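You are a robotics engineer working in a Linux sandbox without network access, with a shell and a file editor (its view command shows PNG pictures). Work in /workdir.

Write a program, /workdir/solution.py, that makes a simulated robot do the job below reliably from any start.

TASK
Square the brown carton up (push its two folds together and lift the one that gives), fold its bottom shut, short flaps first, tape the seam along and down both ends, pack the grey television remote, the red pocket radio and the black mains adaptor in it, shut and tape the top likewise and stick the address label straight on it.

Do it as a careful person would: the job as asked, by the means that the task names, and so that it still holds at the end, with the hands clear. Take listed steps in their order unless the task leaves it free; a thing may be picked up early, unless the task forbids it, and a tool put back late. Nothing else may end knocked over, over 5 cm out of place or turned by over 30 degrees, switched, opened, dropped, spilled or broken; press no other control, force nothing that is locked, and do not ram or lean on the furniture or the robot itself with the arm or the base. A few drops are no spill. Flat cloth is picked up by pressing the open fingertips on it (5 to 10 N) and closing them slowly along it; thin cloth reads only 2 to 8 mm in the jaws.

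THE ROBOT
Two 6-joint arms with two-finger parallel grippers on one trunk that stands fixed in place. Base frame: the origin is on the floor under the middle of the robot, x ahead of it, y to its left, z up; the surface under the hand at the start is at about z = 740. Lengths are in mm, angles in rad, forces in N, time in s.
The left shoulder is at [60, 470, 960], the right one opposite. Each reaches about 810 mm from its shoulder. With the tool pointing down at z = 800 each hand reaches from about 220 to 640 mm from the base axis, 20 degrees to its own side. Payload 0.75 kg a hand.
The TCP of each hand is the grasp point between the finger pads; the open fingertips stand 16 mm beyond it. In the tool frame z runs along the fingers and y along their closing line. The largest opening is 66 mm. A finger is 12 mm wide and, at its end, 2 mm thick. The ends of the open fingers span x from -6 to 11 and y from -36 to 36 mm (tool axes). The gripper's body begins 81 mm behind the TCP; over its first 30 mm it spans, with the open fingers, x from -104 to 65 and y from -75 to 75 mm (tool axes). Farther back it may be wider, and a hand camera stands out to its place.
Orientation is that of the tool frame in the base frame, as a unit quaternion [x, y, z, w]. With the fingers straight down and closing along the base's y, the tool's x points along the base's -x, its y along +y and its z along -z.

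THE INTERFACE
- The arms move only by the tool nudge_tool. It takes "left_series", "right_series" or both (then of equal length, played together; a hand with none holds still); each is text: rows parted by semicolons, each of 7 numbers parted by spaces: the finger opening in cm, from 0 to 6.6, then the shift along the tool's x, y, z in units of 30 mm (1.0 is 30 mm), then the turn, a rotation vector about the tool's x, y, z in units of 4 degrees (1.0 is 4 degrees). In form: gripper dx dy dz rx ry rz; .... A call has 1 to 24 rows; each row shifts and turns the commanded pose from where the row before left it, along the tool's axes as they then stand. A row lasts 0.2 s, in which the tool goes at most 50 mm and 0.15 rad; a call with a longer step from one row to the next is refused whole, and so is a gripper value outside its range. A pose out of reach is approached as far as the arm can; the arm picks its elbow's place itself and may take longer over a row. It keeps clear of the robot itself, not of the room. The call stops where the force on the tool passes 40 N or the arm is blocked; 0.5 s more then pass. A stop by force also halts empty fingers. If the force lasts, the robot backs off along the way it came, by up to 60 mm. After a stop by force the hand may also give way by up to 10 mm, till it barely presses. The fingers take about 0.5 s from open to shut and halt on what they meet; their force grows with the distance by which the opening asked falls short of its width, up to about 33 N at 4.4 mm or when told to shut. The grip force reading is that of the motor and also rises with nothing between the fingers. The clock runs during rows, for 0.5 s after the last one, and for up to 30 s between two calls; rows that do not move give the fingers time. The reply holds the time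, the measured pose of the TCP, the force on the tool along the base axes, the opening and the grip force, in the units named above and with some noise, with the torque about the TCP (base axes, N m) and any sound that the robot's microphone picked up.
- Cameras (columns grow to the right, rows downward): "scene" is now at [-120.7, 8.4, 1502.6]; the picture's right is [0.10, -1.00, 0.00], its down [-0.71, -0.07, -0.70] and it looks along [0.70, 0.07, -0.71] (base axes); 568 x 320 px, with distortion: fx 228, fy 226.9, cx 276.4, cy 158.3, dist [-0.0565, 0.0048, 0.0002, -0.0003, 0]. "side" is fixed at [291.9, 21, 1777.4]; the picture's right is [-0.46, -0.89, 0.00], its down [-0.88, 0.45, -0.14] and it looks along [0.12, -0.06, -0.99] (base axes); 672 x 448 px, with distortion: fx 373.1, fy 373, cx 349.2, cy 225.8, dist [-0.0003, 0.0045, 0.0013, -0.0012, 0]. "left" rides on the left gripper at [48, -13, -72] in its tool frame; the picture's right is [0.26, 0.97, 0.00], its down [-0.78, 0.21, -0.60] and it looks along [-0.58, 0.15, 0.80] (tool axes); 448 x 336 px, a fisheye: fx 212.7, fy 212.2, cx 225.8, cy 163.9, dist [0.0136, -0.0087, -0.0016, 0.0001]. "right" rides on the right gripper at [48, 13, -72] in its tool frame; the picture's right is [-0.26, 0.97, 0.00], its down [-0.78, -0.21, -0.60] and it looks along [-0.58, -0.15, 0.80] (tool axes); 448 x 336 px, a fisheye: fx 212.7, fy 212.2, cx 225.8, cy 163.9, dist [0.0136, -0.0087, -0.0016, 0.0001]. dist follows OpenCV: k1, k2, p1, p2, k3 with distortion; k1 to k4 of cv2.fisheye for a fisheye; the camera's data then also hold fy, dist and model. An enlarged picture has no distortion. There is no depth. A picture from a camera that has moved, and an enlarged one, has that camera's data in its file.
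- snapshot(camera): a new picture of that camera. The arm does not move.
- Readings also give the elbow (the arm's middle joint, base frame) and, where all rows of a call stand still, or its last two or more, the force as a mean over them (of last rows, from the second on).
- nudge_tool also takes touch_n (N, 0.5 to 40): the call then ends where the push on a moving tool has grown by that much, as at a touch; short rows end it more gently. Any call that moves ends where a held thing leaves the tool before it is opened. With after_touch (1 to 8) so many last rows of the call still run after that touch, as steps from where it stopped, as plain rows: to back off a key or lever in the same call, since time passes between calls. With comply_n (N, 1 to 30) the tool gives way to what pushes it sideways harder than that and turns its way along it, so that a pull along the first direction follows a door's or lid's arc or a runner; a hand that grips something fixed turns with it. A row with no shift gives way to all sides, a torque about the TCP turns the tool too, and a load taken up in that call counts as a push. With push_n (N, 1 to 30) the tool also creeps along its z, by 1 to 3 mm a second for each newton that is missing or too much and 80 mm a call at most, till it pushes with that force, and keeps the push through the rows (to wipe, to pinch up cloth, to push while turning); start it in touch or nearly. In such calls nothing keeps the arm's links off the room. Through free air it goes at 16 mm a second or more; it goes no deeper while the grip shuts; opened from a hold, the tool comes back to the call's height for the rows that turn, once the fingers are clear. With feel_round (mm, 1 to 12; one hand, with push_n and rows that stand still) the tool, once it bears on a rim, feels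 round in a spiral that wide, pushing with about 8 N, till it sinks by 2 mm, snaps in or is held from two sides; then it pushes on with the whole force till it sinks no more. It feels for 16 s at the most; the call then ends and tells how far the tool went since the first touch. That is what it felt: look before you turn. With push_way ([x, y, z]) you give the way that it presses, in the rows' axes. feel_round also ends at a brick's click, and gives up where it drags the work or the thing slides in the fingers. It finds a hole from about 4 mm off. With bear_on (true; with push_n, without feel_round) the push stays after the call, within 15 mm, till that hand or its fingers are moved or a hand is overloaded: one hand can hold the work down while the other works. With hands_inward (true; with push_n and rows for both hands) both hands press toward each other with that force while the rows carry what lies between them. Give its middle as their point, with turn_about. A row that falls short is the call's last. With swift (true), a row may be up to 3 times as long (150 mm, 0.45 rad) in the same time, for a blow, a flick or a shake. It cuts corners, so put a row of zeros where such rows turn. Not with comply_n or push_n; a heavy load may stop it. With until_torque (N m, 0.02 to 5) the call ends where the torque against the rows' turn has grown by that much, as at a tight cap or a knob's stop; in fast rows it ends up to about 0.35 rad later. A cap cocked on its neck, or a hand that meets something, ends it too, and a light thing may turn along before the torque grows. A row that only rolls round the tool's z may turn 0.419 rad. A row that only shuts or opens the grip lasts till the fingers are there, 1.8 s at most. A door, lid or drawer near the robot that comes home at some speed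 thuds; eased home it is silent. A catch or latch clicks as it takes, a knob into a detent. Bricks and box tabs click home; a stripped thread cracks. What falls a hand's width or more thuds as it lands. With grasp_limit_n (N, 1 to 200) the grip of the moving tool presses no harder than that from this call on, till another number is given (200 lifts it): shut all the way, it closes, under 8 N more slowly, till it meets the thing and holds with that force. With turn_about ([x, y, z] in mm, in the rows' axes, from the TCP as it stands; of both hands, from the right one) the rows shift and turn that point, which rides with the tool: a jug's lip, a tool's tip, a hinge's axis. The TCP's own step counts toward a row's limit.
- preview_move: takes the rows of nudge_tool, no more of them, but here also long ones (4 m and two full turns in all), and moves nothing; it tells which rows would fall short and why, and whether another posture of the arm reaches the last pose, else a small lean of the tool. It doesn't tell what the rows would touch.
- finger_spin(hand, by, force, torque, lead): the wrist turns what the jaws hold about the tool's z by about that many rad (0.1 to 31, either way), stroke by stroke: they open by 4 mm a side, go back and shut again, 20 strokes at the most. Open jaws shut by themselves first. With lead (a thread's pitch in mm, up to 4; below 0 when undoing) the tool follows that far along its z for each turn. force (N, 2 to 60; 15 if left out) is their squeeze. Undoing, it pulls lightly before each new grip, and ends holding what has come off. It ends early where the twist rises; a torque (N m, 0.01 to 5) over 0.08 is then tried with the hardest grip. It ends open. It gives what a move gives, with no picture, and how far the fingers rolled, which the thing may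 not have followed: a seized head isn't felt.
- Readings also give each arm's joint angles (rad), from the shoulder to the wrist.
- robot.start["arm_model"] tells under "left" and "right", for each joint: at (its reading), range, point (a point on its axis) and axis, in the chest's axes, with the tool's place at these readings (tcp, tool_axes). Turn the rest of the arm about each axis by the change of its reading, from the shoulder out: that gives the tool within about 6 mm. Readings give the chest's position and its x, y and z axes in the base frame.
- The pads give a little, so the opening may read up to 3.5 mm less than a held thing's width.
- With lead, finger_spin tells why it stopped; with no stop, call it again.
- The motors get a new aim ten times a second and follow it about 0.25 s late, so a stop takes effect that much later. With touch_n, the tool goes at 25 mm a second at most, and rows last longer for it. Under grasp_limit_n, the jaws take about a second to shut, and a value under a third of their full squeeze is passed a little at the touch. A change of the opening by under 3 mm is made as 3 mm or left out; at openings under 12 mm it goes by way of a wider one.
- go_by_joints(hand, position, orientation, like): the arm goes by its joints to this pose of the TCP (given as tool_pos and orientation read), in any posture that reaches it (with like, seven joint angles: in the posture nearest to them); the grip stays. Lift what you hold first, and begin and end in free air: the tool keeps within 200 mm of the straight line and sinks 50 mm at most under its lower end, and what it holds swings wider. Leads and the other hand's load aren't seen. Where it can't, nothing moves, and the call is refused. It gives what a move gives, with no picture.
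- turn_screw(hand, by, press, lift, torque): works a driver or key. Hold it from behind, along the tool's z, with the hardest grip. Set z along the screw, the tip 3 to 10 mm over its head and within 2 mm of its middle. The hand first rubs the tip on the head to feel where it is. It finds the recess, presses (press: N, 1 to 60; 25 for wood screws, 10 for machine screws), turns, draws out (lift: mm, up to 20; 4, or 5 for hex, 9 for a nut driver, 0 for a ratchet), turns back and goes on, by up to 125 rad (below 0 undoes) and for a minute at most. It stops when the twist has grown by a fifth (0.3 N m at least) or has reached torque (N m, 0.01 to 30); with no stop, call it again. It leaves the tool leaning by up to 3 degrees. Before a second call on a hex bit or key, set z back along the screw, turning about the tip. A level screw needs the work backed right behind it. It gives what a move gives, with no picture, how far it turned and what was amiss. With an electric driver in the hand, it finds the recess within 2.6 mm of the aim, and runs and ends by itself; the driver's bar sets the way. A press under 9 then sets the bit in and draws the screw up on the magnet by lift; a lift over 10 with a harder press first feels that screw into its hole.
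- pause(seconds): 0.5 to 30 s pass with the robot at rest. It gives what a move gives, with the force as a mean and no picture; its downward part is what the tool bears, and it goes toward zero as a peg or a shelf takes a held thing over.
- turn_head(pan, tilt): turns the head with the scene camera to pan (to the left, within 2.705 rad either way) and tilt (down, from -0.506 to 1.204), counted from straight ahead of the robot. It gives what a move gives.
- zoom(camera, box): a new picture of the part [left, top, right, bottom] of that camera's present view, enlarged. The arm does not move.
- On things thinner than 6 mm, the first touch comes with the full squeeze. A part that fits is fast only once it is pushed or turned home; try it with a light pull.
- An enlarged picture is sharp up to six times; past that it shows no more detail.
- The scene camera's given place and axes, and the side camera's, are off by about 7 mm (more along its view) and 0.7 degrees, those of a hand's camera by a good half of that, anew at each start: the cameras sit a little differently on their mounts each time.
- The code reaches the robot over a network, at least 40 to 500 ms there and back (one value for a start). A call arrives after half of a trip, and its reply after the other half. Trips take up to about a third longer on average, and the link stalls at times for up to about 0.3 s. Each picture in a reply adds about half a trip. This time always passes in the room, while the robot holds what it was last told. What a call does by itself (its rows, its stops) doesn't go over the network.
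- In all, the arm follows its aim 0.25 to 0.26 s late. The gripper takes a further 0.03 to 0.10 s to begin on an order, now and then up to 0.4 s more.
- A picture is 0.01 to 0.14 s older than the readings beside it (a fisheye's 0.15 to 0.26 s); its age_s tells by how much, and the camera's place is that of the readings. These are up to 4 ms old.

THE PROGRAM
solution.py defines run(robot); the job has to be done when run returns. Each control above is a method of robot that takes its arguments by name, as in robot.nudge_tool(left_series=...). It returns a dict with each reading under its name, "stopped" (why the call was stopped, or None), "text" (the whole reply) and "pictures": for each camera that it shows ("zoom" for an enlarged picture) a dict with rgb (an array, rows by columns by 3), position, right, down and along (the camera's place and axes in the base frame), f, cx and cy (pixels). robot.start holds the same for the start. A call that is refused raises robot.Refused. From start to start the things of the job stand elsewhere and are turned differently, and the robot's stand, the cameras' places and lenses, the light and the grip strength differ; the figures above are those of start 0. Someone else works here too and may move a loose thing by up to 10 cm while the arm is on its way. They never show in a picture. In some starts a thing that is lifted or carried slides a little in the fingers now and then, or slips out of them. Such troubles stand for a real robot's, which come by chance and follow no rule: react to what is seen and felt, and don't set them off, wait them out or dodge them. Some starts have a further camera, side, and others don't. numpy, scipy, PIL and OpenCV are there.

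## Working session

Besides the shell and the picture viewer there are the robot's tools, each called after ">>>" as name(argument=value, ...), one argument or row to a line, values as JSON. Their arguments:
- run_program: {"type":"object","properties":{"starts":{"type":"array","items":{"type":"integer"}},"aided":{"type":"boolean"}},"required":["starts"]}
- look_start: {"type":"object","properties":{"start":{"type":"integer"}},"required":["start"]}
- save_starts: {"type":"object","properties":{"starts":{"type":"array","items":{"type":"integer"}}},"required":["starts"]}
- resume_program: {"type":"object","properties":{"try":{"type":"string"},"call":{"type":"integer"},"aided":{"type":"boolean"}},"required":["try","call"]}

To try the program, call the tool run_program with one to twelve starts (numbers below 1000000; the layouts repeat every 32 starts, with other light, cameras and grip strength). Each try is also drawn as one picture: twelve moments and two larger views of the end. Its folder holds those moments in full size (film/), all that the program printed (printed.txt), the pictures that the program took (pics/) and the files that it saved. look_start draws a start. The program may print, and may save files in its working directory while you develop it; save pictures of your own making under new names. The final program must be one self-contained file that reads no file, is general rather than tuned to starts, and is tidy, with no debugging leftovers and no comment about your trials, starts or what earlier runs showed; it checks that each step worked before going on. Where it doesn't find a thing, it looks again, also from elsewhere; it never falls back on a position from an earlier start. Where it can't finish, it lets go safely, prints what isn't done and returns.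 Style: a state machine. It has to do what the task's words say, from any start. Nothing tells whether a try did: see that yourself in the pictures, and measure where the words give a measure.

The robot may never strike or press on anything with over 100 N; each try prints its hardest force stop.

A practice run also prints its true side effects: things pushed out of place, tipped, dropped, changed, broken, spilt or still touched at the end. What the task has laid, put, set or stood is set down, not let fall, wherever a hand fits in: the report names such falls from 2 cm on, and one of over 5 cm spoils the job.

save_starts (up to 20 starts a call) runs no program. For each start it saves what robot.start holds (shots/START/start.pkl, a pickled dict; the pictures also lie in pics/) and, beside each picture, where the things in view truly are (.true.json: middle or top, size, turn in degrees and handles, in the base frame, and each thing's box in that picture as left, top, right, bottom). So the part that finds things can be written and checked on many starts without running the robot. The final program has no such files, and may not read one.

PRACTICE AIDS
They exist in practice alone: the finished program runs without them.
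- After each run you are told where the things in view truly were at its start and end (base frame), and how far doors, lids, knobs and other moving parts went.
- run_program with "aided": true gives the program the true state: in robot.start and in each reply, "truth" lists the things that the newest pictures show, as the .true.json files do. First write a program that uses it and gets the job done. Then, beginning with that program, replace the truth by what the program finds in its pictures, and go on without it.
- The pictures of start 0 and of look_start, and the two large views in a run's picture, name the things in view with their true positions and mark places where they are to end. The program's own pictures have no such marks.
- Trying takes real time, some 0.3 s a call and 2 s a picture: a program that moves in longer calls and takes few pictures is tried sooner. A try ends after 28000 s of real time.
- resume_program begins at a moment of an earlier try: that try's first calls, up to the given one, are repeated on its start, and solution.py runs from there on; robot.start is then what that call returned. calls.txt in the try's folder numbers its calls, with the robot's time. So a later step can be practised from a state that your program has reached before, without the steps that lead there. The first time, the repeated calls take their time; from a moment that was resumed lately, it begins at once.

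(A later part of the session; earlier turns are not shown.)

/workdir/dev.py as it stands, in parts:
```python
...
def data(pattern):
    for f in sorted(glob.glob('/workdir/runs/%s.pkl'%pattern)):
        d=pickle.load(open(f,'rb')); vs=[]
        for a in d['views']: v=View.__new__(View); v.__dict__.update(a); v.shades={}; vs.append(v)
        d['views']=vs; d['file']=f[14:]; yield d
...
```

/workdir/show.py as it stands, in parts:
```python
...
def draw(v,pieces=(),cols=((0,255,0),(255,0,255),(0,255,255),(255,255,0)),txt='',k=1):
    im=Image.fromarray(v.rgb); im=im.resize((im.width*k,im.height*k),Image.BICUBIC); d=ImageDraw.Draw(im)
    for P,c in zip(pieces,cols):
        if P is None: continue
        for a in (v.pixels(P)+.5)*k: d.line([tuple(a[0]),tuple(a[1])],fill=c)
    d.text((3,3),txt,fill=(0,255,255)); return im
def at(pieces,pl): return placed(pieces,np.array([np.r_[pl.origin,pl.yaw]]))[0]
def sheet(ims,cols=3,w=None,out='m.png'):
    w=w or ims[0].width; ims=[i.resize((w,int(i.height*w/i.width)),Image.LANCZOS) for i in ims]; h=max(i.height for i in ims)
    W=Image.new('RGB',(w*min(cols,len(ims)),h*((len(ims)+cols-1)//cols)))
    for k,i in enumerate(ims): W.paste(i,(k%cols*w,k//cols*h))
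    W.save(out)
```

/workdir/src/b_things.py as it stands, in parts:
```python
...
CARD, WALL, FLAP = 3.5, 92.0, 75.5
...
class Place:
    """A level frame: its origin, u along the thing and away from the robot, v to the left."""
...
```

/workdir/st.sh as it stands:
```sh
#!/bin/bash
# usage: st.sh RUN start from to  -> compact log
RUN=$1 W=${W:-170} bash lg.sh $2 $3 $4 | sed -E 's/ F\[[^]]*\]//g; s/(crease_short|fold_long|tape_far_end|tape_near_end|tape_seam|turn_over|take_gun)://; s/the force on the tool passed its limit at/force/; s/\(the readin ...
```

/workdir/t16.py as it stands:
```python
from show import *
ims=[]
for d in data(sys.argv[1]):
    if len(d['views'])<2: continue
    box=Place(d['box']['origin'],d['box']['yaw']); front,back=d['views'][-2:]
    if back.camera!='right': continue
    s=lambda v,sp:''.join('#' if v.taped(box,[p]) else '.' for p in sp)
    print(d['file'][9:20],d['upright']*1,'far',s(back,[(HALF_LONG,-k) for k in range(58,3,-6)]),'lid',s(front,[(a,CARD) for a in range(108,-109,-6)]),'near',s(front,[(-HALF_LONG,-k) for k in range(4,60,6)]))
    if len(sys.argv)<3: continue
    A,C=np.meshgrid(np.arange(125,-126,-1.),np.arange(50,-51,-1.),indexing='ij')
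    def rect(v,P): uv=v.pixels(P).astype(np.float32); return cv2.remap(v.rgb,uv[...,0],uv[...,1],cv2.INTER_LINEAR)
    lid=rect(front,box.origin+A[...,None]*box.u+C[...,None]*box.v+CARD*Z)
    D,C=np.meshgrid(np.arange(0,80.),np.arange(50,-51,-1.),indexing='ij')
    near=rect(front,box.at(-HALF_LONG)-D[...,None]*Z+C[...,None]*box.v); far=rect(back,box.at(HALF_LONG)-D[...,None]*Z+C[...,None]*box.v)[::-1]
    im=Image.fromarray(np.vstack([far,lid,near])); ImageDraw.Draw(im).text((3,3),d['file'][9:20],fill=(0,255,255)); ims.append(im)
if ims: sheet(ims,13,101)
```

```bash
cd /workdir; sed -n 312,590p src/e_job.py
```

```text
        """The pose with a fingertip on the outer face of a long flap, or off it."""
        side = 1 if hand == 'left' else -1
        tip = box.at(0, side * (75 - radius * sind(angle) + (9.5 + off) * cosd(angle)), radius * cosd(angle) + CARD * sind(angle))
        if hand == 'right':
            return by_tip(tip, leaning(box.v, 35, box.u))
        axes = self.holder(box)
        return by_tip(tip + 30 * axes[:, 1] - 20 * box.u, axes)

    @staticmethod
    def stretch(box):
        """By how many degrees more the left hand has to lean to reach a carton that stands far from it."""
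        return np.clip((np.linalg.norm((box.origin - SHOULDER['left'])[:2]) - 735) / 2.5, 0, 11)

    def holder(self, box):
        """The left hand's axes for work on the carton's lid."""
        towards = heading(box.yaw - 55)
        return leaning(towards, 40 + self.stretch(box), np.cross(Z, towards))

    def fold_long(self):
        """Both hands fold the long flaps at once. The left then holds them down, a finger on each."""
        arms, box = self.arms, self.box

        def both(*steps):
            return {h: [self.beside_flap(box, h, *step) for step in steps] for h in HANDS}

        first = -40 if self.upright else 0
        clear = {h: poses[0] for h, poses in both((first, 35)).items()}
        arms.fly({h: (p + 50 * Z, axes) for h, (p, axes) in clear.items()}, {'left': 60, 'right': 50})
        arms.move(both((first, 35), (first, 12)))
        for angle in range(first + 20, 81, 20):
            arms.creep(both((angle - 10,), (angle,)), speed=70)
        arms.creep({'left': [self.beside_flap(box, 'left', 82)], 'right': [self.beside_flap(box, 'right', 94)]})
        for up in 12, 5:
            arms.creep({'left': [by_tip(box.at(-52, -2, up), self.holder(box))]})
        arms.press({'left': -14 * Z})
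        require(abs(arms.tip('left')[2] - box.origin[2] - 4) < 18, 'the long flaps are not held down')
        arms.shift('right', 60 * Z - 40 * box.v)
        arms.park('right')
        return 'check_lid'

    def check_lid(self):
        """Sees how far the folding has pushed the carton. The left hand hides much, so small turns count only in part."""
        before = self.box
        box = self.find_box(shut=True)
        (along, across, _), turn = before.local(box.origin), box.yaw - before.yaw
        if abs(across) < 20 and abs(turn) < 7:
            self.box = Place(before.at(along, np.clip(across, -3, 6)), before.yaw + np.clip(turn, -1.2, 1.2))
        require(not flap_raised(self.eyes.look(box.origin, 420), self.box), 'a long flap has sprung up')
        return 'take_gun'

    # ------------------------------------------------------------ taping

    def gun_way(self, place):
        """Tool poses from the gun lying in a place to the gun hanging nose down just over the table."""
        poses, lying = [], place.at(*ROLL_TO_ROLLER)
        for part in np.linspace(0, 1, 13):
            axes = rot(Z, place.yaw + (-95 - place.yaw) * part) @ rot(Y, 90 * part)
            roller = lying + (np.array([self.site.origin[0] + 55, min(-440, self.box.origin[1] - 240), 0]) - lying) * part
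            height = TABLE + 30 * cosd(90 * part) + ROLLER * sind(90 * part) + 25 * max(0, part - 0.6)
            poses.append((at_height(roller, height) + axes @ GUN_GRIP, axes @ GUN_TO_TOOL))
        return poses

    def gun_lies_ready(self):
        """Whether the gun lies on its side plate, within reach and with room for the hand."""
        try:
            gun = self.eyes.find('gun')
        except Trouble:
            return False
        room = self.box.distance(gun.grid((-90, 0), (-25, 0)), 2 * HALF_LONG, 2 * HALF_WIDE)
        return room > 70 and abs(gun.yaw - self.gun_home.yaw) < 40 and reaches('right', self.gun_way(gun))

    def fetch_gun(self):
        """Lifts a fallen gun by its handle's end, so that it swings nose down in the jaws, and takes it to its place."""
        if self.gun_lies_ready():
            return 'check_tape'
        self.setbacks['fetches'] += 1
        require(self.setbacks['fetches'] < 8, 'the gun cannot be laid ready')
        arms, shoulder = self.arms, SHOULDER['right']
        guess = Place(at_height(self.box.at(130, -160), TABLE), 0)
        gun = self.eyes.search('fallen gun', fit_fallen_gun, guess, 560, 0.52, (220,), self.eyes.look_twice)
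        require(self.box.local(gun.origin)[0] > -HALF_LONG, 'the gun is not on the bench')
        roll, end = gun.rest[0], gun.at(*at_rest(gun.rest, HANDLE_END))
        end[2] = max(end[2], TABLE + 21)
        bearing = azimuth(end - shoulder)
        turn = np.clip(wrap(gun.yaw + roll // 180 * 180 - bearing), -160, 160)
        room = self.box.distance(end[None], 2 * HALF_LONG, 2 * HALF_WIDE)
        aside = rot(np.cross(Z, end - self.box.at(np.clip(self.box.local(end)[0], -60, 60))), np.clip(62 - room / 2, 0, 35))

        def over(p, lean=np.eye(3)):
            """The fingers point down, but for the lean and for what the arm's reach asks."""
            axes = [lean @ rot(Z, azimuth(p - shoulder)) @ rot(Y, -tilt) @ frame(-Z, heading(90 + turn)) for tilt in range(0, 51, 10)]
            return p, max(axes, key=lambda option: reaches('right', [(p, option)], 20))

        top = at_height(end, TABLE + 325)
        sweep = azimuth(self.gun_home.origin - shoulder) - bearing
        way = [shoulder + rot(Z, part * sweep) @ (top - shoulder) for part in (0, 0.3, 0.6)] + [at_height(self.gun_home.origin, top[2])]
        arms.fly({'right': over(at_height(end, 1020))}, {'right': 66})
        arms.go('right', over(end + 50 * aside @ Z, aside))
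        arms.creep({'right': [over(end, aside)]})
        arms.grip('right', 0, rows=4)
        self.check_hold('right', 'gun', HANDLE_DEPTH if roll % 180 else HANDLE)
        arms.held, self.put_back = 'right', functools.partial(self.lay_gun, 0.6 * (roll % 180))
        arms.go('right', *map(over, way), speed=100)
        self.put_back()
        return 'fetch_gun'

    def lay_gun(self, roll):
        """Draws the hanging gun back over its nose till it lies. One that is gripped by its sides is then rolled over."""
        arms, home = self.arms, Place(at_height(self.gun_home.at(0, HANDLE_END[1]), TABLE), self.gun_home.yaw)
        way = [(home.at(along, 0, up), leaning(home.u, tilt, home.v))
               for along, up, tilt in ((0, 325, 0), (100, 296, 35), (-30, 266, 35), (-100, 245, 20), (-158, 205, 0), (-158, 32, 0))]
        arms.fly({'right': way[0]})
        arms.go('right', *way[1:], speed=80)
        axes = rot(home.u, roll) @ way[-1][1]
        arms.go('right', (way[-1][0] + roll / 5 * Z, axes))
        arms.held = None
        arms.grip('right', 64)
        arms.shift('right', 20 * Z - 60 * axes[:, 2])
        arms.shift('right', 120 * Z + 50 * home.u)
        arms.park('right')

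    def take_gun(self):
        arms = self.arms
        if arms.parked('left') or not self.gun_lies_ready():
            self.let_go(HANDS)
            return 'fetch_gun'
        p, axes = self.gun_way(self.eyes.seen['gun'])[0]
        arms.fly({'right': (p + 90 * Z, axes)}, {'right': 66})
        arms.shift('right', -30 * Z)
        gun = self.eyes.confirm('gun', 'right')
        if not self.gun_out and np.linalg.norm(gun.origin - self.gun_home.origin) > 32:
            self.gun_home = gun
        way = self.gun_way(gun)
        arms.go('right', (way[0][0] + 30 * Z, way[0][1]))
        arms.creep({'right': [way[0]]})
        arms.grip('right', 0, rows=4)
        self.check_hold('right', 'gun', HANDLE)
        arms.held, self.put_back, self.gun_out = 'right', self.return_gun, True
        arms.go('right', *way[1:])
        arms.shift('right', 220 * Z)
        self.check_hold('right', 'gun', HANDLE)
        return 'tape'

    def check_hold(self, hand, name, width):
        if abs(self.arms.width(hand) + 1.5 - width) > 7:
            self.arms.held = None
            raise Trouble('the %s is not in the jaws' % name)

    def tape(self):
        """Rolls the tape up the far end, along the seam and down the near end, and cuts it there.

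        Tape that leaves the seam does not stick, so each further strip is aimed a little to one side.
        """
        aside = (0, -7, 7, -12)[self.strips[self.upright] % 4]
        gun = Gun(self.arms, Place(self.box.at(0, aside, CARD), self.box.yaw))
        for _ in range(2):
            self.arms.go('right', *[gun.pose(OUT + 28, 80, 5)] * 2)
            require(self.sight_roller(gun, np.arange(-44, 45), 0.7), 'the roller is not to be seen')
        self.tape_far_end(gun)
        self.sight_roller(gun, np.arange(-4, 16), 0.5)
        self.tape_seam(gun)
        self.tape_near_end(gun)
        self.strips[self.upright] += 1
        return 'return_gun'

    def sight_roller(self, gun, acrosses, least):
        """Sees how far the gun has turned in the jaws."""
        reckoned = Place(gun.roller(), gun.lid.yaw)
        places = reckoned.grid(np.arange(-6, 17), acrosses)
        scores = SHAPES['roller'].match(self.eyes.look(reckoned.origin, 240), np.insert(places, 3, reckoned.yaw, 1), 1.2)
        print('roller', reckoned.local(places[scores.argmax()]).round(), round(scores.max(), 2))
        if scores.max() > least:
            gun.droop += reckoned.local(places[scores.argmax()])[1] / -GUN_GRIP[0] / DEG
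        return scores.max() > least

    def tape_far_end(self, gun):
        self.arms.go('right', gun.pose(OUT + 22, -35, 5))
        self.arms.creep({'right': [gun.pose(OUT + 12, -48, 5)]})
        gun.bear(OUT + 2, -48, 5, gun.lid.u, 1.8, 24)
        gun.lid = Place(gun.lid.at(gun.where()[0] + 1 - OUT), gun.lid.yaw)
        for up in -48, -36, -24, -13:
            gun.wring(OUT - 4, up, 5, gun.lid.u, 0.2)
        gun.twist = 0
        gun.roll((OUT + 3, -10, 5), (OUT + 3, 16, 5), *[(OUT - 8, 32, 5)] * 3)

    def tape_seam(self, gun):
        """Halfway along, the left hand gives way and takes hold again behind the roller."""
        arms, lid, axes = self.arms, gun.lid, self.holder(self.box)
        gun.plan((102, 28, 15), (35, -8, 12), (-55, -8, -35), (-112, -8, -35), (-OUT - 14, -7, -58), (-OUT, -54, -58))
        for along in 99, 89, 79:
            gun.roll((along, 28, 15))
            top = gun.bear(along, 4, 15, Z, 6, 24)[1]
            if gun.where()[0] < along + 7:
                break
            gun.roll((gun.where()[0] + 3, 28, 15))
        require(abs(gun.where()[1] - 10) < 14, 'the roller is not on the lid')
        top = gun.bear(55, top, 15, Z, 6, 6)[1]
        gun.roll((35, top, 12))
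        self.check_hold('right', 'gun', HANDLE)
        arms.shift('left', 45 * Z)
        arms.go('left', by_tip(lid.at(25, 58, 45), axes), by_tip(lid.at(25, 58, 14), axes), grip=20)
        arms.creep({'left': [by_tip(lid.at(25, 58, 2), axes)]})
        arms.press({'left': -16 * Z})
        gun.roll((-15, top, -15))
        top = gun.bear(-55, top, -35, Z, 5.5, 10)[1]
        top = gun.bear(-102, top, -35, Z, 5.5, 6)[1]
        felt = Place(lid.at(up=np.clip(gun.where()[1] - 9, -9, 6)), lid.yaw)
        gun.roll((-112, top, -35))
        gun.lid = felt
        gun.roll((-114, 18, -45), (-OUT - 6, 16, -54), (-OUT - 10, -7, -58))

    def tape_near_end(self, gun):
        arms = self.arms
        arms.creep({'right': [gun.pose(-OUT - 6, -8, -58)]})
        for up in -8, -23, -38, -54:
            gun.wring(4 - OUT, up, -58, -gun.lid.u, 0.06 + 0.12 * gun.looseness)
        arms.heard('snap')
        for lean in -48, -40, -33, -26:
            gun.roll((4 - OUT, -54, lean))
            if arms.heard('snap'):
                break
        gun.twist = 0
        gun.roll((-OUT - 14, -50, lean))
        arms.shift('right', 110 * Z)

    def return_gun(self):
        arms = self.arms
        way = self.gun_way(self.gun_home)[::-1]
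        p, axes = way[0]
        if not arms.parked('left'):
            self.rise('left', 70)
            arms.park('left')
        along, across, up = self.box.local(Gun(arms, self.box).roller())
        if np.hypot(along, across) < 200:
            self.rise('right', 75 - up)
            arms.go('right', (p + (self.box.origin[2] + 65 - TABLE) * Z, axes))
        arms.go('right', (p + 15 * Z, axes))
        arms.creep({'right': way[:1]})
        arms.go('right', *way[1:], steady=True)
        arms.held, self.gun_out = None, False
        arms.grip('right', 66, rows=4)
        arms.shift('right', 90 * Z)
        arms.park('right')
        return 'check_tape'

    def check_tape(self):
        """Looks at the near end from the head, at the far end from the right hand and, against glare, at the seam from both."""
        self.flaps[2:] = 53, 53
        sprung = fit_open_box(self.eyes.look(self.box.origin, 560), self.box, 110, self.flaps)
        if sprung.score > 0.5:
            self.box = sprung
        box = self.find_box(shut=True)
        front, back = self.eyes.look(box.origin, 380), self.eyes.glance(box.at(HALF_LONG), 130 * box.u - 60 * box.v)
        near, far = ([(end * HALF_LONG, -down) for down in range(12, 41, 7)] for end in (-1, 1))
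        seam = np.mean(front.taped(box, SEAM) | back.taped(box, SEAM))
        print('covered', round(seam, 2), front.taped(box, near).mean(), back.taped(box, far).mean())
        if seam > 0.94 and front.taped(box, near).all() and back.taped(box, far).all():
            self.steps_done = 4 if self.upright else 2
            return 'take_label' if self.upright else 'turn_over'
        self.setbacks['tapes', self.upright] += 1
        require(self.setbacks['tapes', self.upright] < 7, 'the tape does not stick')
        if seam < 0.6 and sprung.score > 0.55 and max(sprung.flaps[2:]) < 70:
            self.box = sprung
            self.centred_box()
        return 'fold_long'

    # ------------------------------------------------------------ turning over and packing

    def turn_over(self):
        """The hands press the long walls between them. The left is the pivot, while the right rolls the carton over."""
        arms, box = self.arms, self.box
        self.choose_site(-195, -7)
        lean = max(self.stretch(box), self.stretch(self.site))

        def hands(off, *steps):
            poses = {h: [] for h in HANDS}
            for roll, clear in steps:
                part, tilt = roll / 180, 86 + roll / 18
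                height = HALF_LONG * sind(roll) + max(106 * cosd(roll), -65 * cosd(roll)) + clear
```

```bash
cd /workdir; sed -i "s/if v.taped(box,\[p\]) else/if v.taped(box,[p]).all() else/" t16.py; python3 t16.py '094_start24[27]/data/*_after-check_tape' 1; cat show.py | head -40
```

```text
242/data/23 0 far ########## lid ##################################### near ####......
242/data/33 0 far ########## lid ##################################### near ####......
242/data/43 0 far ########## lid ##################################### near ####......
242/data/54 0 far ########## lid ##################################### near ####......
242/data/64 0 far ########## lid ##################################### near ####......
242/data/74 0 far ########## lid ##################################### near ####......
242/data/85 0 far ########## lid ##################################### near ####......
242/data/87 0 far ########## lid ##################################### near ####......
242/data/88 0 far ########## lid ##################################### near ####......
242/data/90 0 far ########## lid .#################################### near ###.......
242/data/91 0 far ########## lid ##################################### near ####......
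247/data/23 0 far ..######## lid ############################......... near ...####...
247/data/34 0 far .######### lid ############################......... near ..#####...
247/data/44 0 far .######### lid ############################...###### near ##########
247/data/71 1 far ########## lid ##########################........... near ##########
247/data/82 1 far ########## lid #############################........ near ##########
247/data/93 1 far ########## lid ##################################### near ##########
from dev import *
from PIL import Image, ImageDraw
def draw(v,pieces=(),cols=((0,255,0),(255,0,255),(0,255,255),(255,255,0)),txt='',k=1):
    im=Image.fromarray(v.rgb); im=im.resize((im.width*k,im.height*k),Image.BICUBIC); d=ImageDraw.Draw(im)
    for P,c in zip(pieces,cols):
        if P is None: continue
        for a in (v.pixels(P)+.5)*k: d.line([tuple(a[0]),tuple(a[1])],fill=c)
    d.text((3,3),txt,fill=(0,255,255)); return im
def at(pieces,pl): return placed(pieces,np.array([np.r_[pl.origin,pl.yaw]]))[0]
def sheet(ims,cols=3,w=None,out='m.png'):
    w=w or ims[0].width; ims=[i.resize((w,int(i.height*w/i.width)),Image.LANCZOS) for i in ims]; h=max(i.height for i in ims)
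    W=Image.new('RGB',(w*min(cols,len(ims)),h*((len(ims)+cols-1)//cols)))
    for k,i in enumerate(ims): W.paste(i,(k%cols*w,k//cols*h))
    W.save(out)
```

View /workdir/m.png

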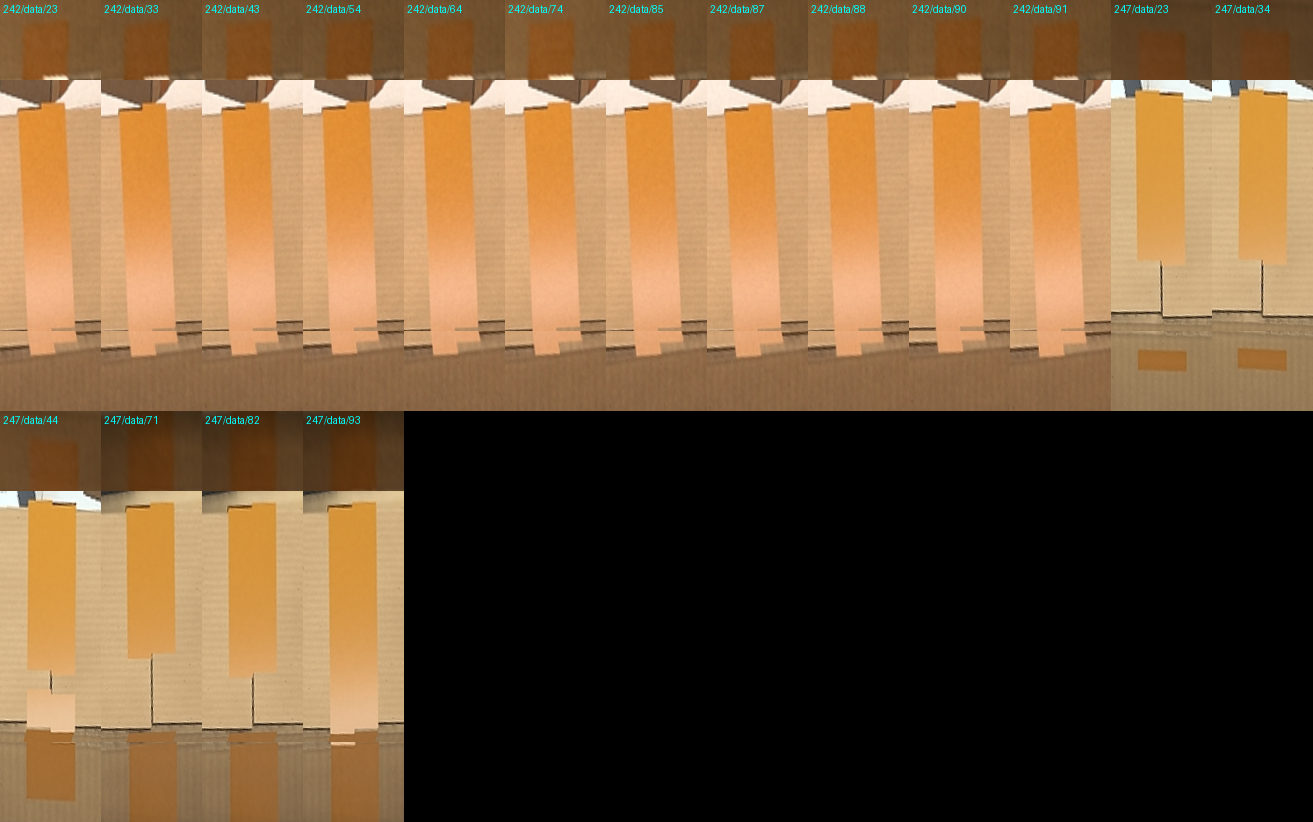

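```bash
cd /workdir; W=150 ./st.sh 094 242 158 212; grep -n "class Gun" -A95 src/b_things.py
```

```text
#158 450 |R[441 -421 964] e[0 0 -4] w22
#159 451 |R[442 -421 1177] e[1 0 -11] w22
== tape call 159 t 310
#160 tape:468 |R[152 -5 73] e[2 -0 -8] w22
   >> roller [-4. 25.  0.] 0.87
#162 tape:468 |R[153 -5 68] e[4 1 -13] w22
   >> roller [-4.  2.  0.] 0.87
#164 488 |R[148 -5 -41] e[2 -0 -7] w22
#165 489 |R[135 -1 -55] e[0 2 -8] w22
#166 490 |R[124 -1 -56] e[-0 2 -8] w22
#167 490 |R[122 -1 -54] e[1 1 -6] w22
#168 490 |R[121 -2 -54] e[1 0 -6] w22
#169 493 |R[124 -1 -54] e[1 -0 -6] w22
#170 493 |R[127 -1 -54] e[0 0 -5] w23
#171 493 |R[130 -3 -54] e[2 -2 -4] w24
#172 493 |R[131 -3 -53] e[1 -2 -3] w25
   heard: rip
#173 493 |R[134 -3 -53] e[2 -2 -3] w26
#174 493 |R[134 -2 -53] w27
   heard: rip
#175 493 |R[132 -4 -43] e[2 -2 -5] w27
#176 493 |R[138 -4 -42] e[4 -2 -4] w28
#177 493 |R[135 -3 -32] e[3 -2 -5] w28
   heard: rip
#178 493 |R[136 -3 -21] e[3 -3 -5] w28
#179 495 |R[114 -1 26] e[-1 2 -7] w22
   >> roller [13.  2.  0.] 0.68
#181 502 |R[97 -1 28] e[-3 2 0] w22
   heard: rip
#182 503 |R[95 2 14] e[-2 -0 9] w22
   heard: rip
#183 508 |R[52 2 11] e[-0 -0 6] w22
#184 508 |R[51 2 11] e[-2 -0 8] w22
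   heard: rip
#185 509 |R[32 1 10] e[0 -2 6] w22
#186 511 |L[291 -172 960]
#187 512 |L[378 -124 932] e[3 1 7] w20
#188 513 |L[374 -124 912] w20
#189 514 |L[375 -123 911] w20
   heard: rip
#190 515 |R[-14 3 15] e[-3 -2 12] w22
   heard: rip
#191 516 |R[-53 1 11] e[-3 -0 6] w22
   heard: rip
#192 517 |R[-96 -0 11] e[0 -2 6] w22
   heard: rip
#193 519 |R[-105 0 12] e[0 -2 6] w22
#194 521 |R[-135 -7 -11] e[3 -3 -0] w22
#195 525 |R[-132 0 -8] w22
#196 527 |R[-125 2 -8] e[-3 1 1] w22
#197 527 |R[-127 2 -10] w24
#198 527 |R[-128 1 -10] e[-3 1 1] w25
#199 527 |R[-130 1 -12] e[-4 1 -0] w26
#200 527 |R[-129 2 -26] e[-3 1 1] w26
#201 527 |R[-131 1 -30] e[-3 1 -1] w26
#202 527 |R[-131 2 -42] e[-4 2 1] w27
#203 527 |R[-131 3 -57] e[-4 2 1] w27
#204 527 |R[-134 3 -60] e[-5 2 0] w27
   heard: snap
#205 530 |R[-131 2 -58] e[-4 2 -0] w27
#206 534 |R[-136 0 -48] w24
#207 535 |R[-142 -5 51] e[1 -0 -6] w24
== return_gun call 207 t 370
#208 rise:81 |L[376 -123 985] e[2 1 3] w20
#209 return_gun:543 |L[331 400 1060] e[2 -2 5]
#211 rise:81 |R[76 -168 1144] e[1 0 -6] w24
#212 return_gun:547 |R[441 -419 1194] e[0 2 -7] w22
61:class Gun:
62-    """The tape gun in the right hand. Its axes run to its nose, to its roll and along its roller.
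63-
64-    It is worked nose down, by the roller's place along the lid and up from it, and by how far the nose leans towards
65-    the robot. droop is how far it has turned in the jaws, and twist how far the wrist is wrung against it.
66-    As the gun leans back its roller veers to the right, but in weak jaws it gives as much to the left.
67-    """
68-
69-    def __init__(self, arms, lid):
70-        self.arms, self.lid = arms, lid
71-        self.droop = self.twist = 0.0
72-        self.righting = 8
73-        self.looseness = np.interp(arms.reply['right_grip_force'], (22, 31), (1, 0))
74-
75-    def axes(self, lean):
76-        return rot(self.lid.v, lean) @ np.stack([-Z, self.lid.u, -self.lid.v], 1)
77-
78-    def hold(self):
79-        return rot(Y, -self.droop) @ GUN_TO_TOOL @ rot(Z, self.twist)
80-
81-    def pose(self, along, up, lean):
82-        """The wrist makes up for so much of the droop as righting says."""
83-        axes = self.axes(lean) @ rot(Y, max(0, self.droop - self.righting))
84-        across = np.interp(lean, (-35, 12), (7 - 9 * self.looseness, -1.5))
85-        return self.lid.at(along, across, up) + axes @ GUN_GRIP, axes @ self.hold()
86-
87-    def plan(self, *steps):
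88-        """Rights the gun no more than lets the wrist follow through these steps, also when it is wrung."""
89-        for self.righting in 6, 3, 0, -3, -6, -9:
90-            try:
91-                path = straight('right', self.arms.aim['right'], [self.pose(*step) for step in steps])
92-            except Trouble:
93-                continue
94-            if max(abs(q[3]) for q in path) < 2.9:
95-                return
96-
97-    def roller(self):
98-        p, axes = self.arms.pose('right')
99-        return p - axes @ self.hold().T @ GUN_GRIP
100-
101-    def where(self):
102-        return self.lid.local(self.roller())[::2]
103-
104-    def roll(self, *steps):
105-        self.arms.go('right', *[self.pose(*step) for step in steps], speed=50, spin=25, steady=True)
106-
107-    def lever(self, lean, normal):
108-        return np.cross(normal, self.axes(lean) @ GUN_GRIP) @ self.arms.pose('right')[1][:, 2]
109-
110-    def bearing(self, lean, normal):
111-        """The force with which a surface bears the roller, from the torque on the wrist less the gun's weight."""
112-        weight = np.cross(self.axes(lean) @ GUN_MASS, -GUN_WEIGHT * Z)
113-        torque = 1000 * np.array(self.arms.reply['right_wrist_torque']) - weight
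114-        return torque @ self.arms.pose('right')[1][:, 2] / self.lever(lean, normal)
115-
116-    def bear(self, along, up, lean, normal, force, most):
117-        """Rolls to a spot and pushes on into the surface till the roller bears with that force. Gives the new spot."""
118-        spot, way = np.array([along, up], float), -np.array([normal @ self.lid.u, normal @ Z])
119-        self.roll((*spot, lean))
120-        for _ in range(6):
121-            step = min(8, most, 3 * (force - self.bearing(lean, normal)))
122-            if step < 1.5:
123-                break
124-            spot, most = spot + step * way, most - step
125-            self.roll((*spot, lean))
126-        return spot
127-
128-    def wring(self, along, up, lean, normal, slip):
129-        """Rolls to a spot on a wall and presses there by turning the wrist, since the gun gives in the jaws."""
130-        self.roll((along, up, lean))
131-        for _ in range(8):
132-            step = min(5, 25 - abs(self.twist), 1 + 2.5 * (TAPE_FORCE - self.bearing(lean, normal)))
133-            if step < 1.2:
134-                break
135-            self.twist -= step * np.sign(self.lever(lean, normal))
136-            self.droop += step * slip
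137-            self.roll((along, up, lean))
```

```bash
cd /workdir; cat > t30.py <<'E'
from show import *
ims=[]
for d in data('094_start242/data/*_shut-carton')[:3]+data('094_start242/data/*_after-check_tape')[:1]:
    print(d['file'], d['box'], [ (v.camera) for v in d['views']], d.keys())
    for v in d['views'][-2:]:
        box=Place(d['box']['origin'],d['box']['yaw'])
        c=[box.at(a,b,CARD) for a,b in ((-112,-75),(112,-75),(112,75),(-112,75))]
        P=np.array([[c[i],c[(i+1)%4]] for i in range(4)])
        ims.append(draw(v,[P],txt=d['file'][-26:]))
sheet(ims,4,400)
E
python3 t30.py; grep -n "def fit_shut_box" -A40 src/c_vision.py; grep -n "def search" -A40 src/d_eyes.py; grep -n "def look_twice" -A14 src/d_eyes.py
```

```text
312:def fit_shut_box(view, guess, reach):
313-    """The carton with its upper flaps shut, given by the middle of its rim."""
314-    walls = [wall(guess.origin[2] - TABLE) - HALF_LONG * X for wall in (near_wall, right_wall)]
315-    return Shape(*walls, rectangle(222, 156, CARD, piece=40)).locate(view, guess, reach, min(25, reach / 3))
316-
317-
318-def flap_raised(view, box):
319-    """Whether the right long flap of a carton that should be shut stands up."""
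320-    def edges(angle):
321-        corners = (-111, 0), (-111, FLAP), (111, FLAP), (111, 0)
322-        return line(*[box.at(along, out * sind(angle) - 77, out * cosd(angle) + 2) for along, out in corners])
323-
324-    return max(view.edges(edges(angle) + shift * box.u, 1.5).mean() for angle in range(40, 64, 2) for shift in (-4, 0, 4)) > 0.48
325-
326-
327-def fit_open_box(view, guess, reach, flaps):
328-    """The open carton, given by the middle of its rim, with the angles of its flaps: near, far, left and right."""
329-    rim = guess.origin[2]
330-    wall = near_wall(rim - TABLE)
331-    short, long = (line((-half, 0), (-half, length), (half, length), (half, 0)) for half, length in ((74, 79), (111, FLAP)))
332-    parts = np.repeat(np.eye(5), [len(wall), len(short), len(short), len(long), len(long)], 0)
333-
334-    def match(values, blur):
335-        """Rows of the near wall's x, y and yaw, the long walls' yaw and four flap angles give a score for each part."""
336-        x, y, wall_yaw, yaw, *angles = values.T[..., None, None]
337-        local = [np.moveaxis(wall, -1, 0)]
338-        for side, angle in zip((-1, 1), angles[:2]):
339-            local.append((HALF_LONG + side * (112 - short[..., 1] * sind(angle)), short[..., 0], short[..., 1] * cosd(angle) - 4))
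340-        for side, angle in zip((1, -1), angles[2:]):
341-            local.append((HALF_LONG + long[..., 0], side * (77 - long[..., 1] * sind(angle)), long[..., 1] * cosd(angle) + 2))
342-        pieces = [np.stack(np.broadcast_arrays(x + along * cosd(yaw) - across * sind(wall_yaw),
343-                                               y + along * sind(yaw) + across * cosd(wall_yaw), rim + up), -1)
344-                  for along, across, up in local]
345-        return view.edges(np.concatenate(pieces, 1), blur) @ parts / len(parts)
346-
347-    fits = []
348-    for near in Shape(wall).fits(view, Place(guess.at(-HALF_LONG), guess.yaw), reach, 25):
349-        values = np.r_[near.origin[:2], near.yaw, near.yaw, flaps]
350-        for blur, step, shears, turns in (2, 2, 8, 11), (1.2, 0.8, 4, 4), (1.2, 2, 0, 48), (0.8, 0.4, 3, 3):
351-            shear, turn = np.meshgrid(np.arange(-shears, shears + 1) * step, np.arange(-turns, turns + 1) * step, indexing='ij')
352-            trials = values + shear[..., None] * np.eye(8)[3] + turn[..., None] * (np.arange(8) > 3)
82:    def search(self, name, fit, guess, size, least, spans=(40, 140), look=None):
83-        """Looks for a thing near the guess, then farther from it, and then from the right hand if that is free."""
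84-        look = look or self.look
85-        for reach in spans:
86-            place = fit(look(guess.origin, size + 2 * max(0, reach - 40)), guess, reach)
87-            if reach > 40:
88-                place = fit(look(place.origin, size), place, 20)
89-            if place.score > least:
90-                return place
91-        for stand in ((), FROM_THE_RIGHT) if self.arms.parked('right') else ():
92-            place = fit(self.glance(guess.origin, *stand), guess, spans[-1])
93-            if place.score > least:
94-                return place
95-        raise Trouble('the %s is not to be seen' % name)
96-
97-    def find(self, name):
98-        """Where a thing lies: looked for where it was last seen, and else all over the bench."""
99-        height, turn, size = SOUGHT[name]
100-        shape = SHAPES[name]
101-        whole = 420 if shape.shades else 150
102-        guess, spans = (self.seen[name], (40, whole)) if name in self.seen else (Place([470, -230, height], 0), (whole,))
103-        place = self.search(name, lambda *where: shape.locate(*where, turn), guess, size, 0.76 if shape.shades else 0.5, spans)
104-        self.seen[name] = Place(place.origin, wrap(place.yaw, 180)) if name in ITEMS else place
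105-        return self.seen[name]
106-
107-    def shifted(self, name, by, least):
108-        """Whether a thing is no longer where it was last seen."""
109-        guess = self.seen[name]
110-        place = SHAPES[name].locate(self.look(guess.origin, SOUGHT[name][2]), guess, by, 2)
111-        return place.score < least
112-
113-    def confirm(self, name, hand):
114-        """Where a thing lies by the camera of the hand that is about to take it."""
115-        self.arms.grip(hand, 66, rows=1)
116-        guess = self.seen[name]
117-        place = SHAPES[name].locate(self.snapshot(hand), guess, 30, 180 if name in ITEMS else 15)
118-        place = Place(place.origin, guess.yaw + wrap(place.yaw - guess.yaw, 180), score=place.score)
119-        still = np.linalg.norm(place.origin - guess.origin) < 14 and abs(place.yaw - guess.yaw) < 10
120-        require(place.score > 0.62 and still, 'the %s has been moved' % name)
121-        return place
43:    def look_twice(self, point, size):
44-        """The enlarged scene picture together with one from the right side."""
45-        return Views(self.look(point, size), self.glance(point, *FROM_THE_RIGHT))
46-
47-    def calibrate(self):
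48-        """Finds the joints' offsets and the cameras' true places from pictures of the bench."""
49-        arms, views = self.arms, []
50-        arms.call('turn_head', pan=-0.25, tilt=0.85)
51-        for postures_ in zip(*SURVEY.values()):
52-            paths = {h: swing(arms.aim[h], np.array(q)) for h, q in zip(HANDS, postures_)}
53-            arms.play({h: path + path[-1:] * 2 for h, path in paths.items()}, dict.fromkeys(HANDS, 66))
54-            views += [self.snapshot(h) for h in HANDS]
55-        arms.park()
56-        self.scene = self.snapshot('scene')
57-        views += [self.look(point, 480) for point in BENCH]Traceback (most recent call last):
  File "/workdir/t30.py", line 3, in <module>
    for d in data('094_start242/data/*_shut-carton')[:3]+data('094_start242/data/*_after-check_tape')[:1]:
             ~~~~~~~~~~~~~~~~~~~~~~~~~~~~~~~~~~~~~~~^^^^
TypeError: 'generator' object is not subscriptable
```

View /workdir/m.png

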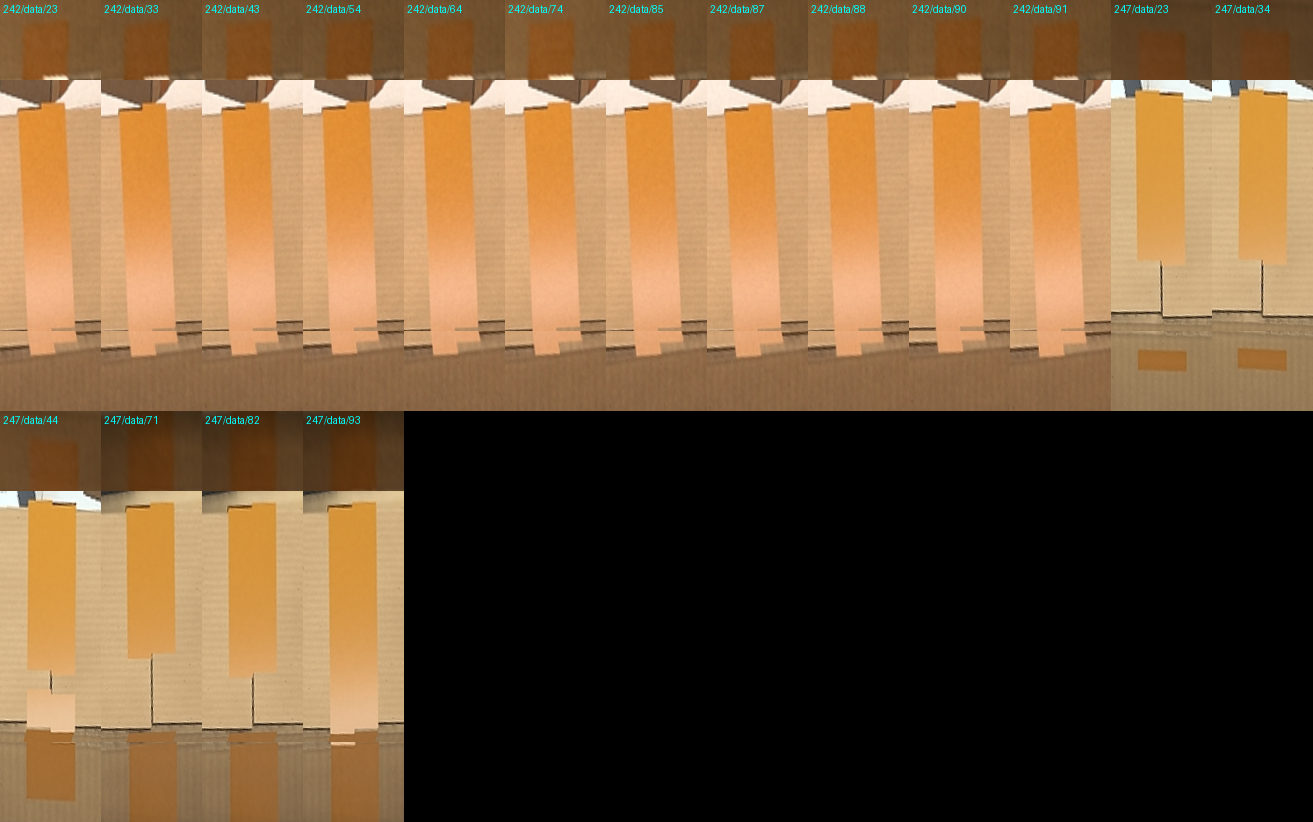

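View /workdir/runs/094_start242/film.png

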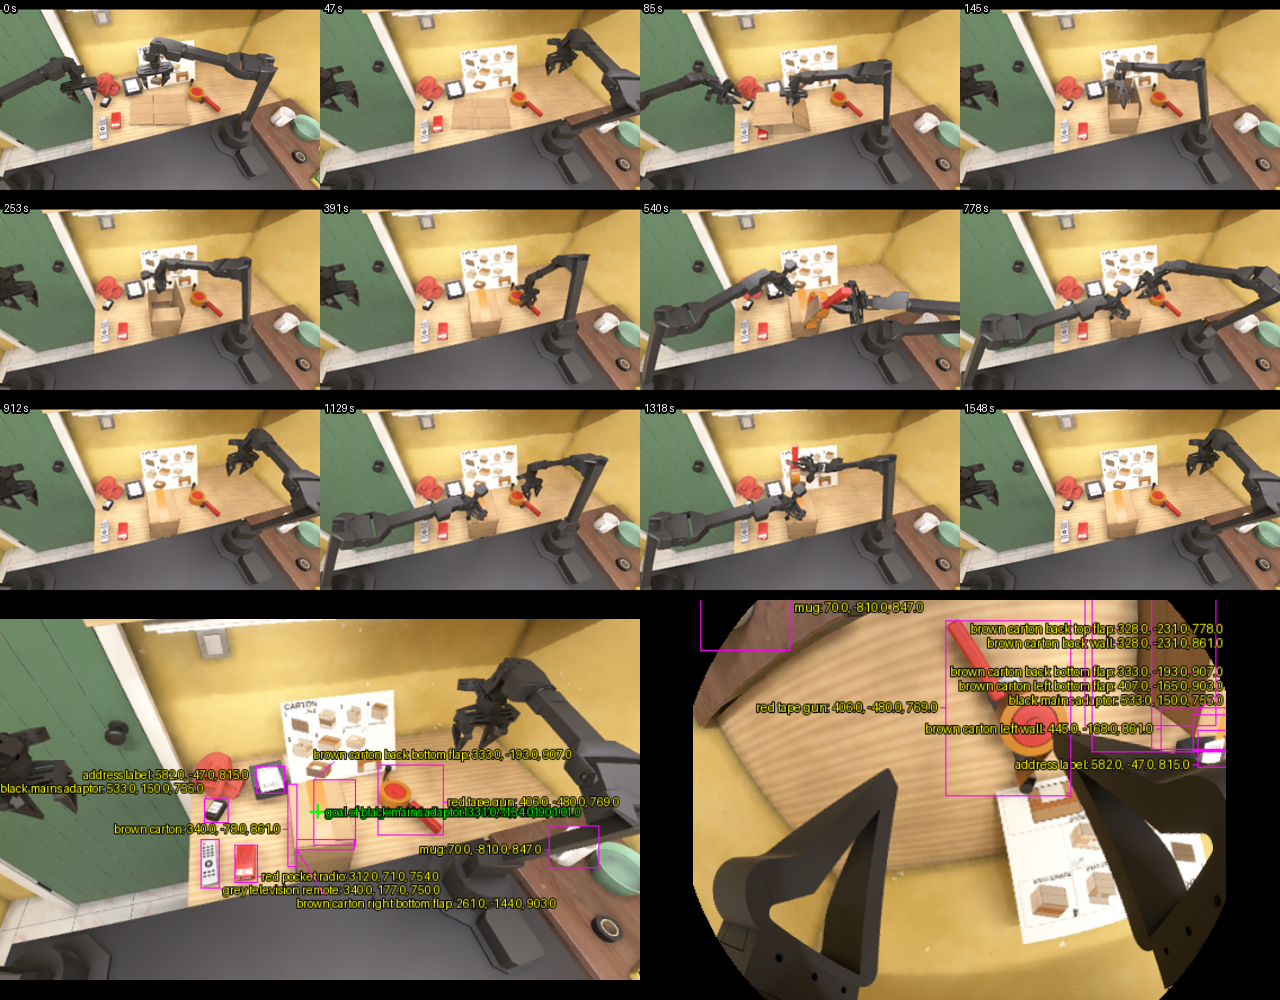

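```bash
cd /workdir; sed -i "s#data('094_start242/data/\*_shut-carton')\[:3\]+data('094_start242/data/\*_after-check_tape')\[:1\]#list(data('094_start242/data/*_open-carton'))[-1:]+list(data('094_start242/data/*_shut-carton'))[:3]+list(data('094_start242/data/*_after-check_tape'))[:1]#" t30.py; python3 t30.py; sed -n 285,316p src/c_vision.py; grep -n "class Shape" -A62 src/c_vision.py; W=150 ./st.sh 094 242 131 150
```

```text
094_start242/data/131_open-carton.pkl {'score': np.float64(0.7026807032360858), 'flaps': array([100.8,   3.6,  -3.6,  -0.8]), 'origin': array([ 350.88660104, -174.19912929,  907.5       ]), 'yaw': np.float64(-9.129273361048538), 'u': array([ 0.98733287, -0.15866253,  0.        ]), 'v': array([0.15866253, 0.98733287, 0.        ])} ['scene'] dict_keys(['kind', 'views', 'truth', 't', 'state', 'upright', 'site', 'poses', 'gauge', 'start', 'place', 'box', 'flaps', 'file'])
094_start242/data/148_shut-carton.pkl {'score': np.float64(0.6531772719440079), 'flaps': array([88.8, 85.6, -5.6, -2.8]), 'origin': array([ 343.86533959, -179.40212062,  907.5       ]), 'yaw': np.float64(-8.875249869362126), 'u': array([ 0.9880266, -0.1542836,  0.       ]), 'v': array([0.1542836, 0.9880266, 0.       ])} ['scene', 'right'] dict_keys(['kind', 'views', 'truth', 't', 'state', 'upright', 'site', 'poses', 'gauge', 'start', 'place', 'box', 'flaps', 'file'])
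094_start242/data/224_shut-carton.pkl {'score': np.float64(0.5535963715598311), 'flaps': array([83.6, 45.2, 37.8, 53.8]), 'origin': array([ 337.59740961, -173.69294044,  907.5       ]), 'yaw': np.float64(-7.198953492669864), 'u': array([ 0.99211699, -0.12531511,  0.        ]), 'v': array([0.12531511, 0.99211699, 0.        ])} ['scene', 'right'] dict_keys(['kind', 'views', 'truth', 't', 'state', 'upright', 'site', 'poses', 'gauge', 'start', 'place', 'box', 'flaps', 'file'])
094_start242/data/248_shut-carton.pkl {'score': np.float64(0.4347830875953891), 'origin': array([ 344.89740961, -180.39294044,  907.5       ]), 'yaw': np.float64(-9.440932824847705), 'u': array([ 0.98645523, -0.16403074,  0.        ]), 'v': array([0.16403074, 0.98645523, 0.        ])} ['scene', 'right'] dict_keys(['kind', 'views', 'truth', 't', 'state', 'upright', 'site', 'poses', 'gauge', 'start', 'place', 'box', 'flaps', 'file'])
094_start242/data/231_after-check_tape.pkl {'score': np.float64(0.4347830875953891), 'origin': array([ 344.89740961, -180.39294044,  907.5       ]), 'yaw': np.float64(-9.440932824847705), 'u': array([ 0.98645523, -0.16403074,  0.        ]), 'v': array([0.16403074, 0.98645523, 0.        ])} ['scene', 'right'] dict_keys(['kind', 'views', 'truth', 't', 'state', 'upright', 'site', 'poses', 'gauge', 'start', 'place', 'box', 'flaps', 'file'])

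def fit_tube(view, guess, reach):
    """The lying tube: the place under its upper face, and how far it leans to the left."""
    def shape(lean):
        top = 2 * HALF_WIDE * cosd(lean)
        down = np.array([0, -2 * HALF_WIDE * sind(lean), -top])
        left, right, far = np.array([[-121.5, HALF_LONG, top], [-121.5, -HALF_LONG, top], [121.5, HALF_LONG, top]])
        return Shape(rectangle(243, 2 * HALF_LONG, top), line(far, far + down, left + down, left), line(left + down, right + down, right))

    fits = []
    for top in Shape(rectangle(243, 2 * HALF_LONG, 155)).fits(view, guess, reach, 20)[:3]:
        for lean in range(-32, 33, 4):
            poses = nearby(np.r_[top.origin, top.yaw], 2 + lean**2 / 40, 1.9, 0.7, 0.6)
            scores = shape(lean).match(view, poses, 1.2)
            pose = poses[scores.argmax()]
            fits.append(Place(pose[:3], pose[3], score=scores.max(), lean=lean))
    return best(fits)


def near_wall(height):
    return line(*[(0, HALF_WIDE * side, -height * low) for side, low in ((1, 0), (1, 1), (-1, 1), (-1, 0), (1, 0))])


def right_wall(height):
    return line((0, -HALF_WIDE, -height), (2 * HALF_LONG, -HALF_WIDE, -height), (2 * HALF_LONG, -HALF_WIDE, 0), piece=45)


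def fit_shut_box(view, guess, reach):
    """The carton with its upper flaps shut, given by the middle of its rim."""
    walls = [wall(guess.origin[2] - TABLE) - HALF_LONG * X for wall in (near_wall, right_wall)]
    return Shape(*walls, rectangle(222, 156, CARD, piece=40)).locate(view, guess, reach, min(25, reach / 3))

188:class Shape:
189-    """How a thing looks: straight pieces of its edges, and spots by the shades that they have."""
190-
191-    def __init__(self, *edges, **shades):
192-        self.edges, self.shades = np.concatenate(edges), shades
193-        self.per_mm = 1 / DEG / np.linalg.norm(self.edges[..., :2], axis=-1).max()
194-
195-    def match(self, view, poses, blur=None):
196-        """From 0 to 1, how well the picture shows the thing at each pose: x, y, z and yaw. No blur leaves out the edges."""
197-        if len(poses) > 2000:
198-            return np.concatenate([self.match(view, some, blur) for some in np.array_split(poses, len(poses) // 1000)])
199-        scores = [view.shade(name, placed(points, poses)).mean(1) for name, points in self.shades.items()]
200-        scores = [np.mean(scores, 0)] if scores else []
201-        if blur:
202-            scores.append(view.edges(placed(self.edges, poses), blur).mean(1))
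203-        return np.mean(scores, 0)
204-
205-    def fits(self, view, guess, reach, turn):
206-        """The places within reach and turn of the guess where the picture shows the thing best."""
207-        stages = [(12, None), (4.5, 2)] if self.shades else [(5.5, 2)]
208-        stages += [(1.4, 1.2), (0.4, 0.7)]
209-        step, blur = stages[0]
210-        poses = nearby(np.r_[guess.origin, guess.yaw], reach, step, turn, step * self.per_mm)
211-        scores, fits = self.match(view, poses, blur), []
212-        apart = 1.6 * step * np.array([1, 1, 1, self.per_mm])
213-        for _ in range(5):
214-            pose = poses[scores.argmax()]
215-            scores[(abs(poses - pose) < apart).all(1)] = 0
216-            for step, blur in stages[1:]:
217-                close = nearby(pose, 3.1 * step, step, min(turn, 3.1 * step * self.per_mm), step * self.per_mm)
218-                fine = self.match(view, close, blur)
219-                pose = close[fine.argmax()]
220-            fits.append(Place(pose[:3], pose[3], score=fine.max()))
221-        return fits
222-
223-    def locate(self, view, guess, reach, turn):
224-        return best(self.fits(view, guess, reach, turn))
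225-
226-
227-def best(places):
228-    return max(places, key=lambda place: place.score)
229-
230-
231-def placed(points, poses):
232-    poses = poses.reshape((-1,) + (1,) * (points.ndim - 1) + (4,))
233-    cos, sin = cosd(poses[..., 3]), sind(poses[..., 3])
234-    along, across, up = np.moveaxis(points, -1, 0)
235-    return np.stack([along * cos - across * sin, along * sin + across * cos, up + 0 * cos], -1) + poses[..., :3]
236-
237-
238-def nearby(pose, reach, step, turn, turn_step):
239-    shifts, turns = (size * np.arange(-(most // size), most // size + 1) for most, size in ((reach, step), (turn, turn_step)))
240-    return pose + np.stack(np.meshgrid(shifts, shifts, [0], turns), -1).reshape(-1, 4)
241-
242-
243-def item_shape(name, **shades):
244-    length, width, height = ITEMS[name]
245-    foot = line((-length / 2, -width / 2, 0), (-length / 2, width / 2, 0), piece=20)
246-    around = spots(rectangle(length + 24, width + 24, height / 2))
247-    return Shape(rectangle(length, width, height, piece=22), foot, wood=around, **shades)
248-
249-
250-def fallen_gun_shape(rest):
   see open carton (1) [344 -179] y-9 s0.65 [89 86 -6 -3]
== fold_long call 131 t 259
#132 339 |L[367 -46 1017] e[-2 -1 5] |R[325 -298 1012]
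#133 340 |L[365 -67 969] e[-1 1 6] |R[330 -276 963]
#134 342 |L[369 -94 960] e[8 5 -1] w59 |R[334 -247 960] e[-0 -3 -0]
#135 342 |L[364 -115 952] e[5 2 0] w59 |R[337 -227 953]
#136 342 |L[358 -131 941] e[2 0 3] w59 |R[339 -211 937]
#137 342 |L[352 -145 924] e[-3 -4 4] w59 |R[340 -200 923]
#138 343 |L[350 -146 920] e[-5 -4 1] |R[340 -196 909] e[-0 3 1]
#139 345 |L[297 -170 918] e[4 4 -2] w61
#140 345 |L[292 -174 915]
#141 346 |L[291 -173 911] e[-1 1 -4]
#142 348 |R[333 -239 967]
#143 349 |R[331 -537 1054]
== check_lid call 143 t 281
#145 find_box:238 |R[397 -381 1015]
#146 find_box:238 |R[398 -381 1016]
#148 find_box:238 |R[328 -540 1054]
   see shut carton (2) [345 -180] y-8 s0.39
== take_gun call 149 t 294
   see gun (1) [430 -459] y20 s0.90
```

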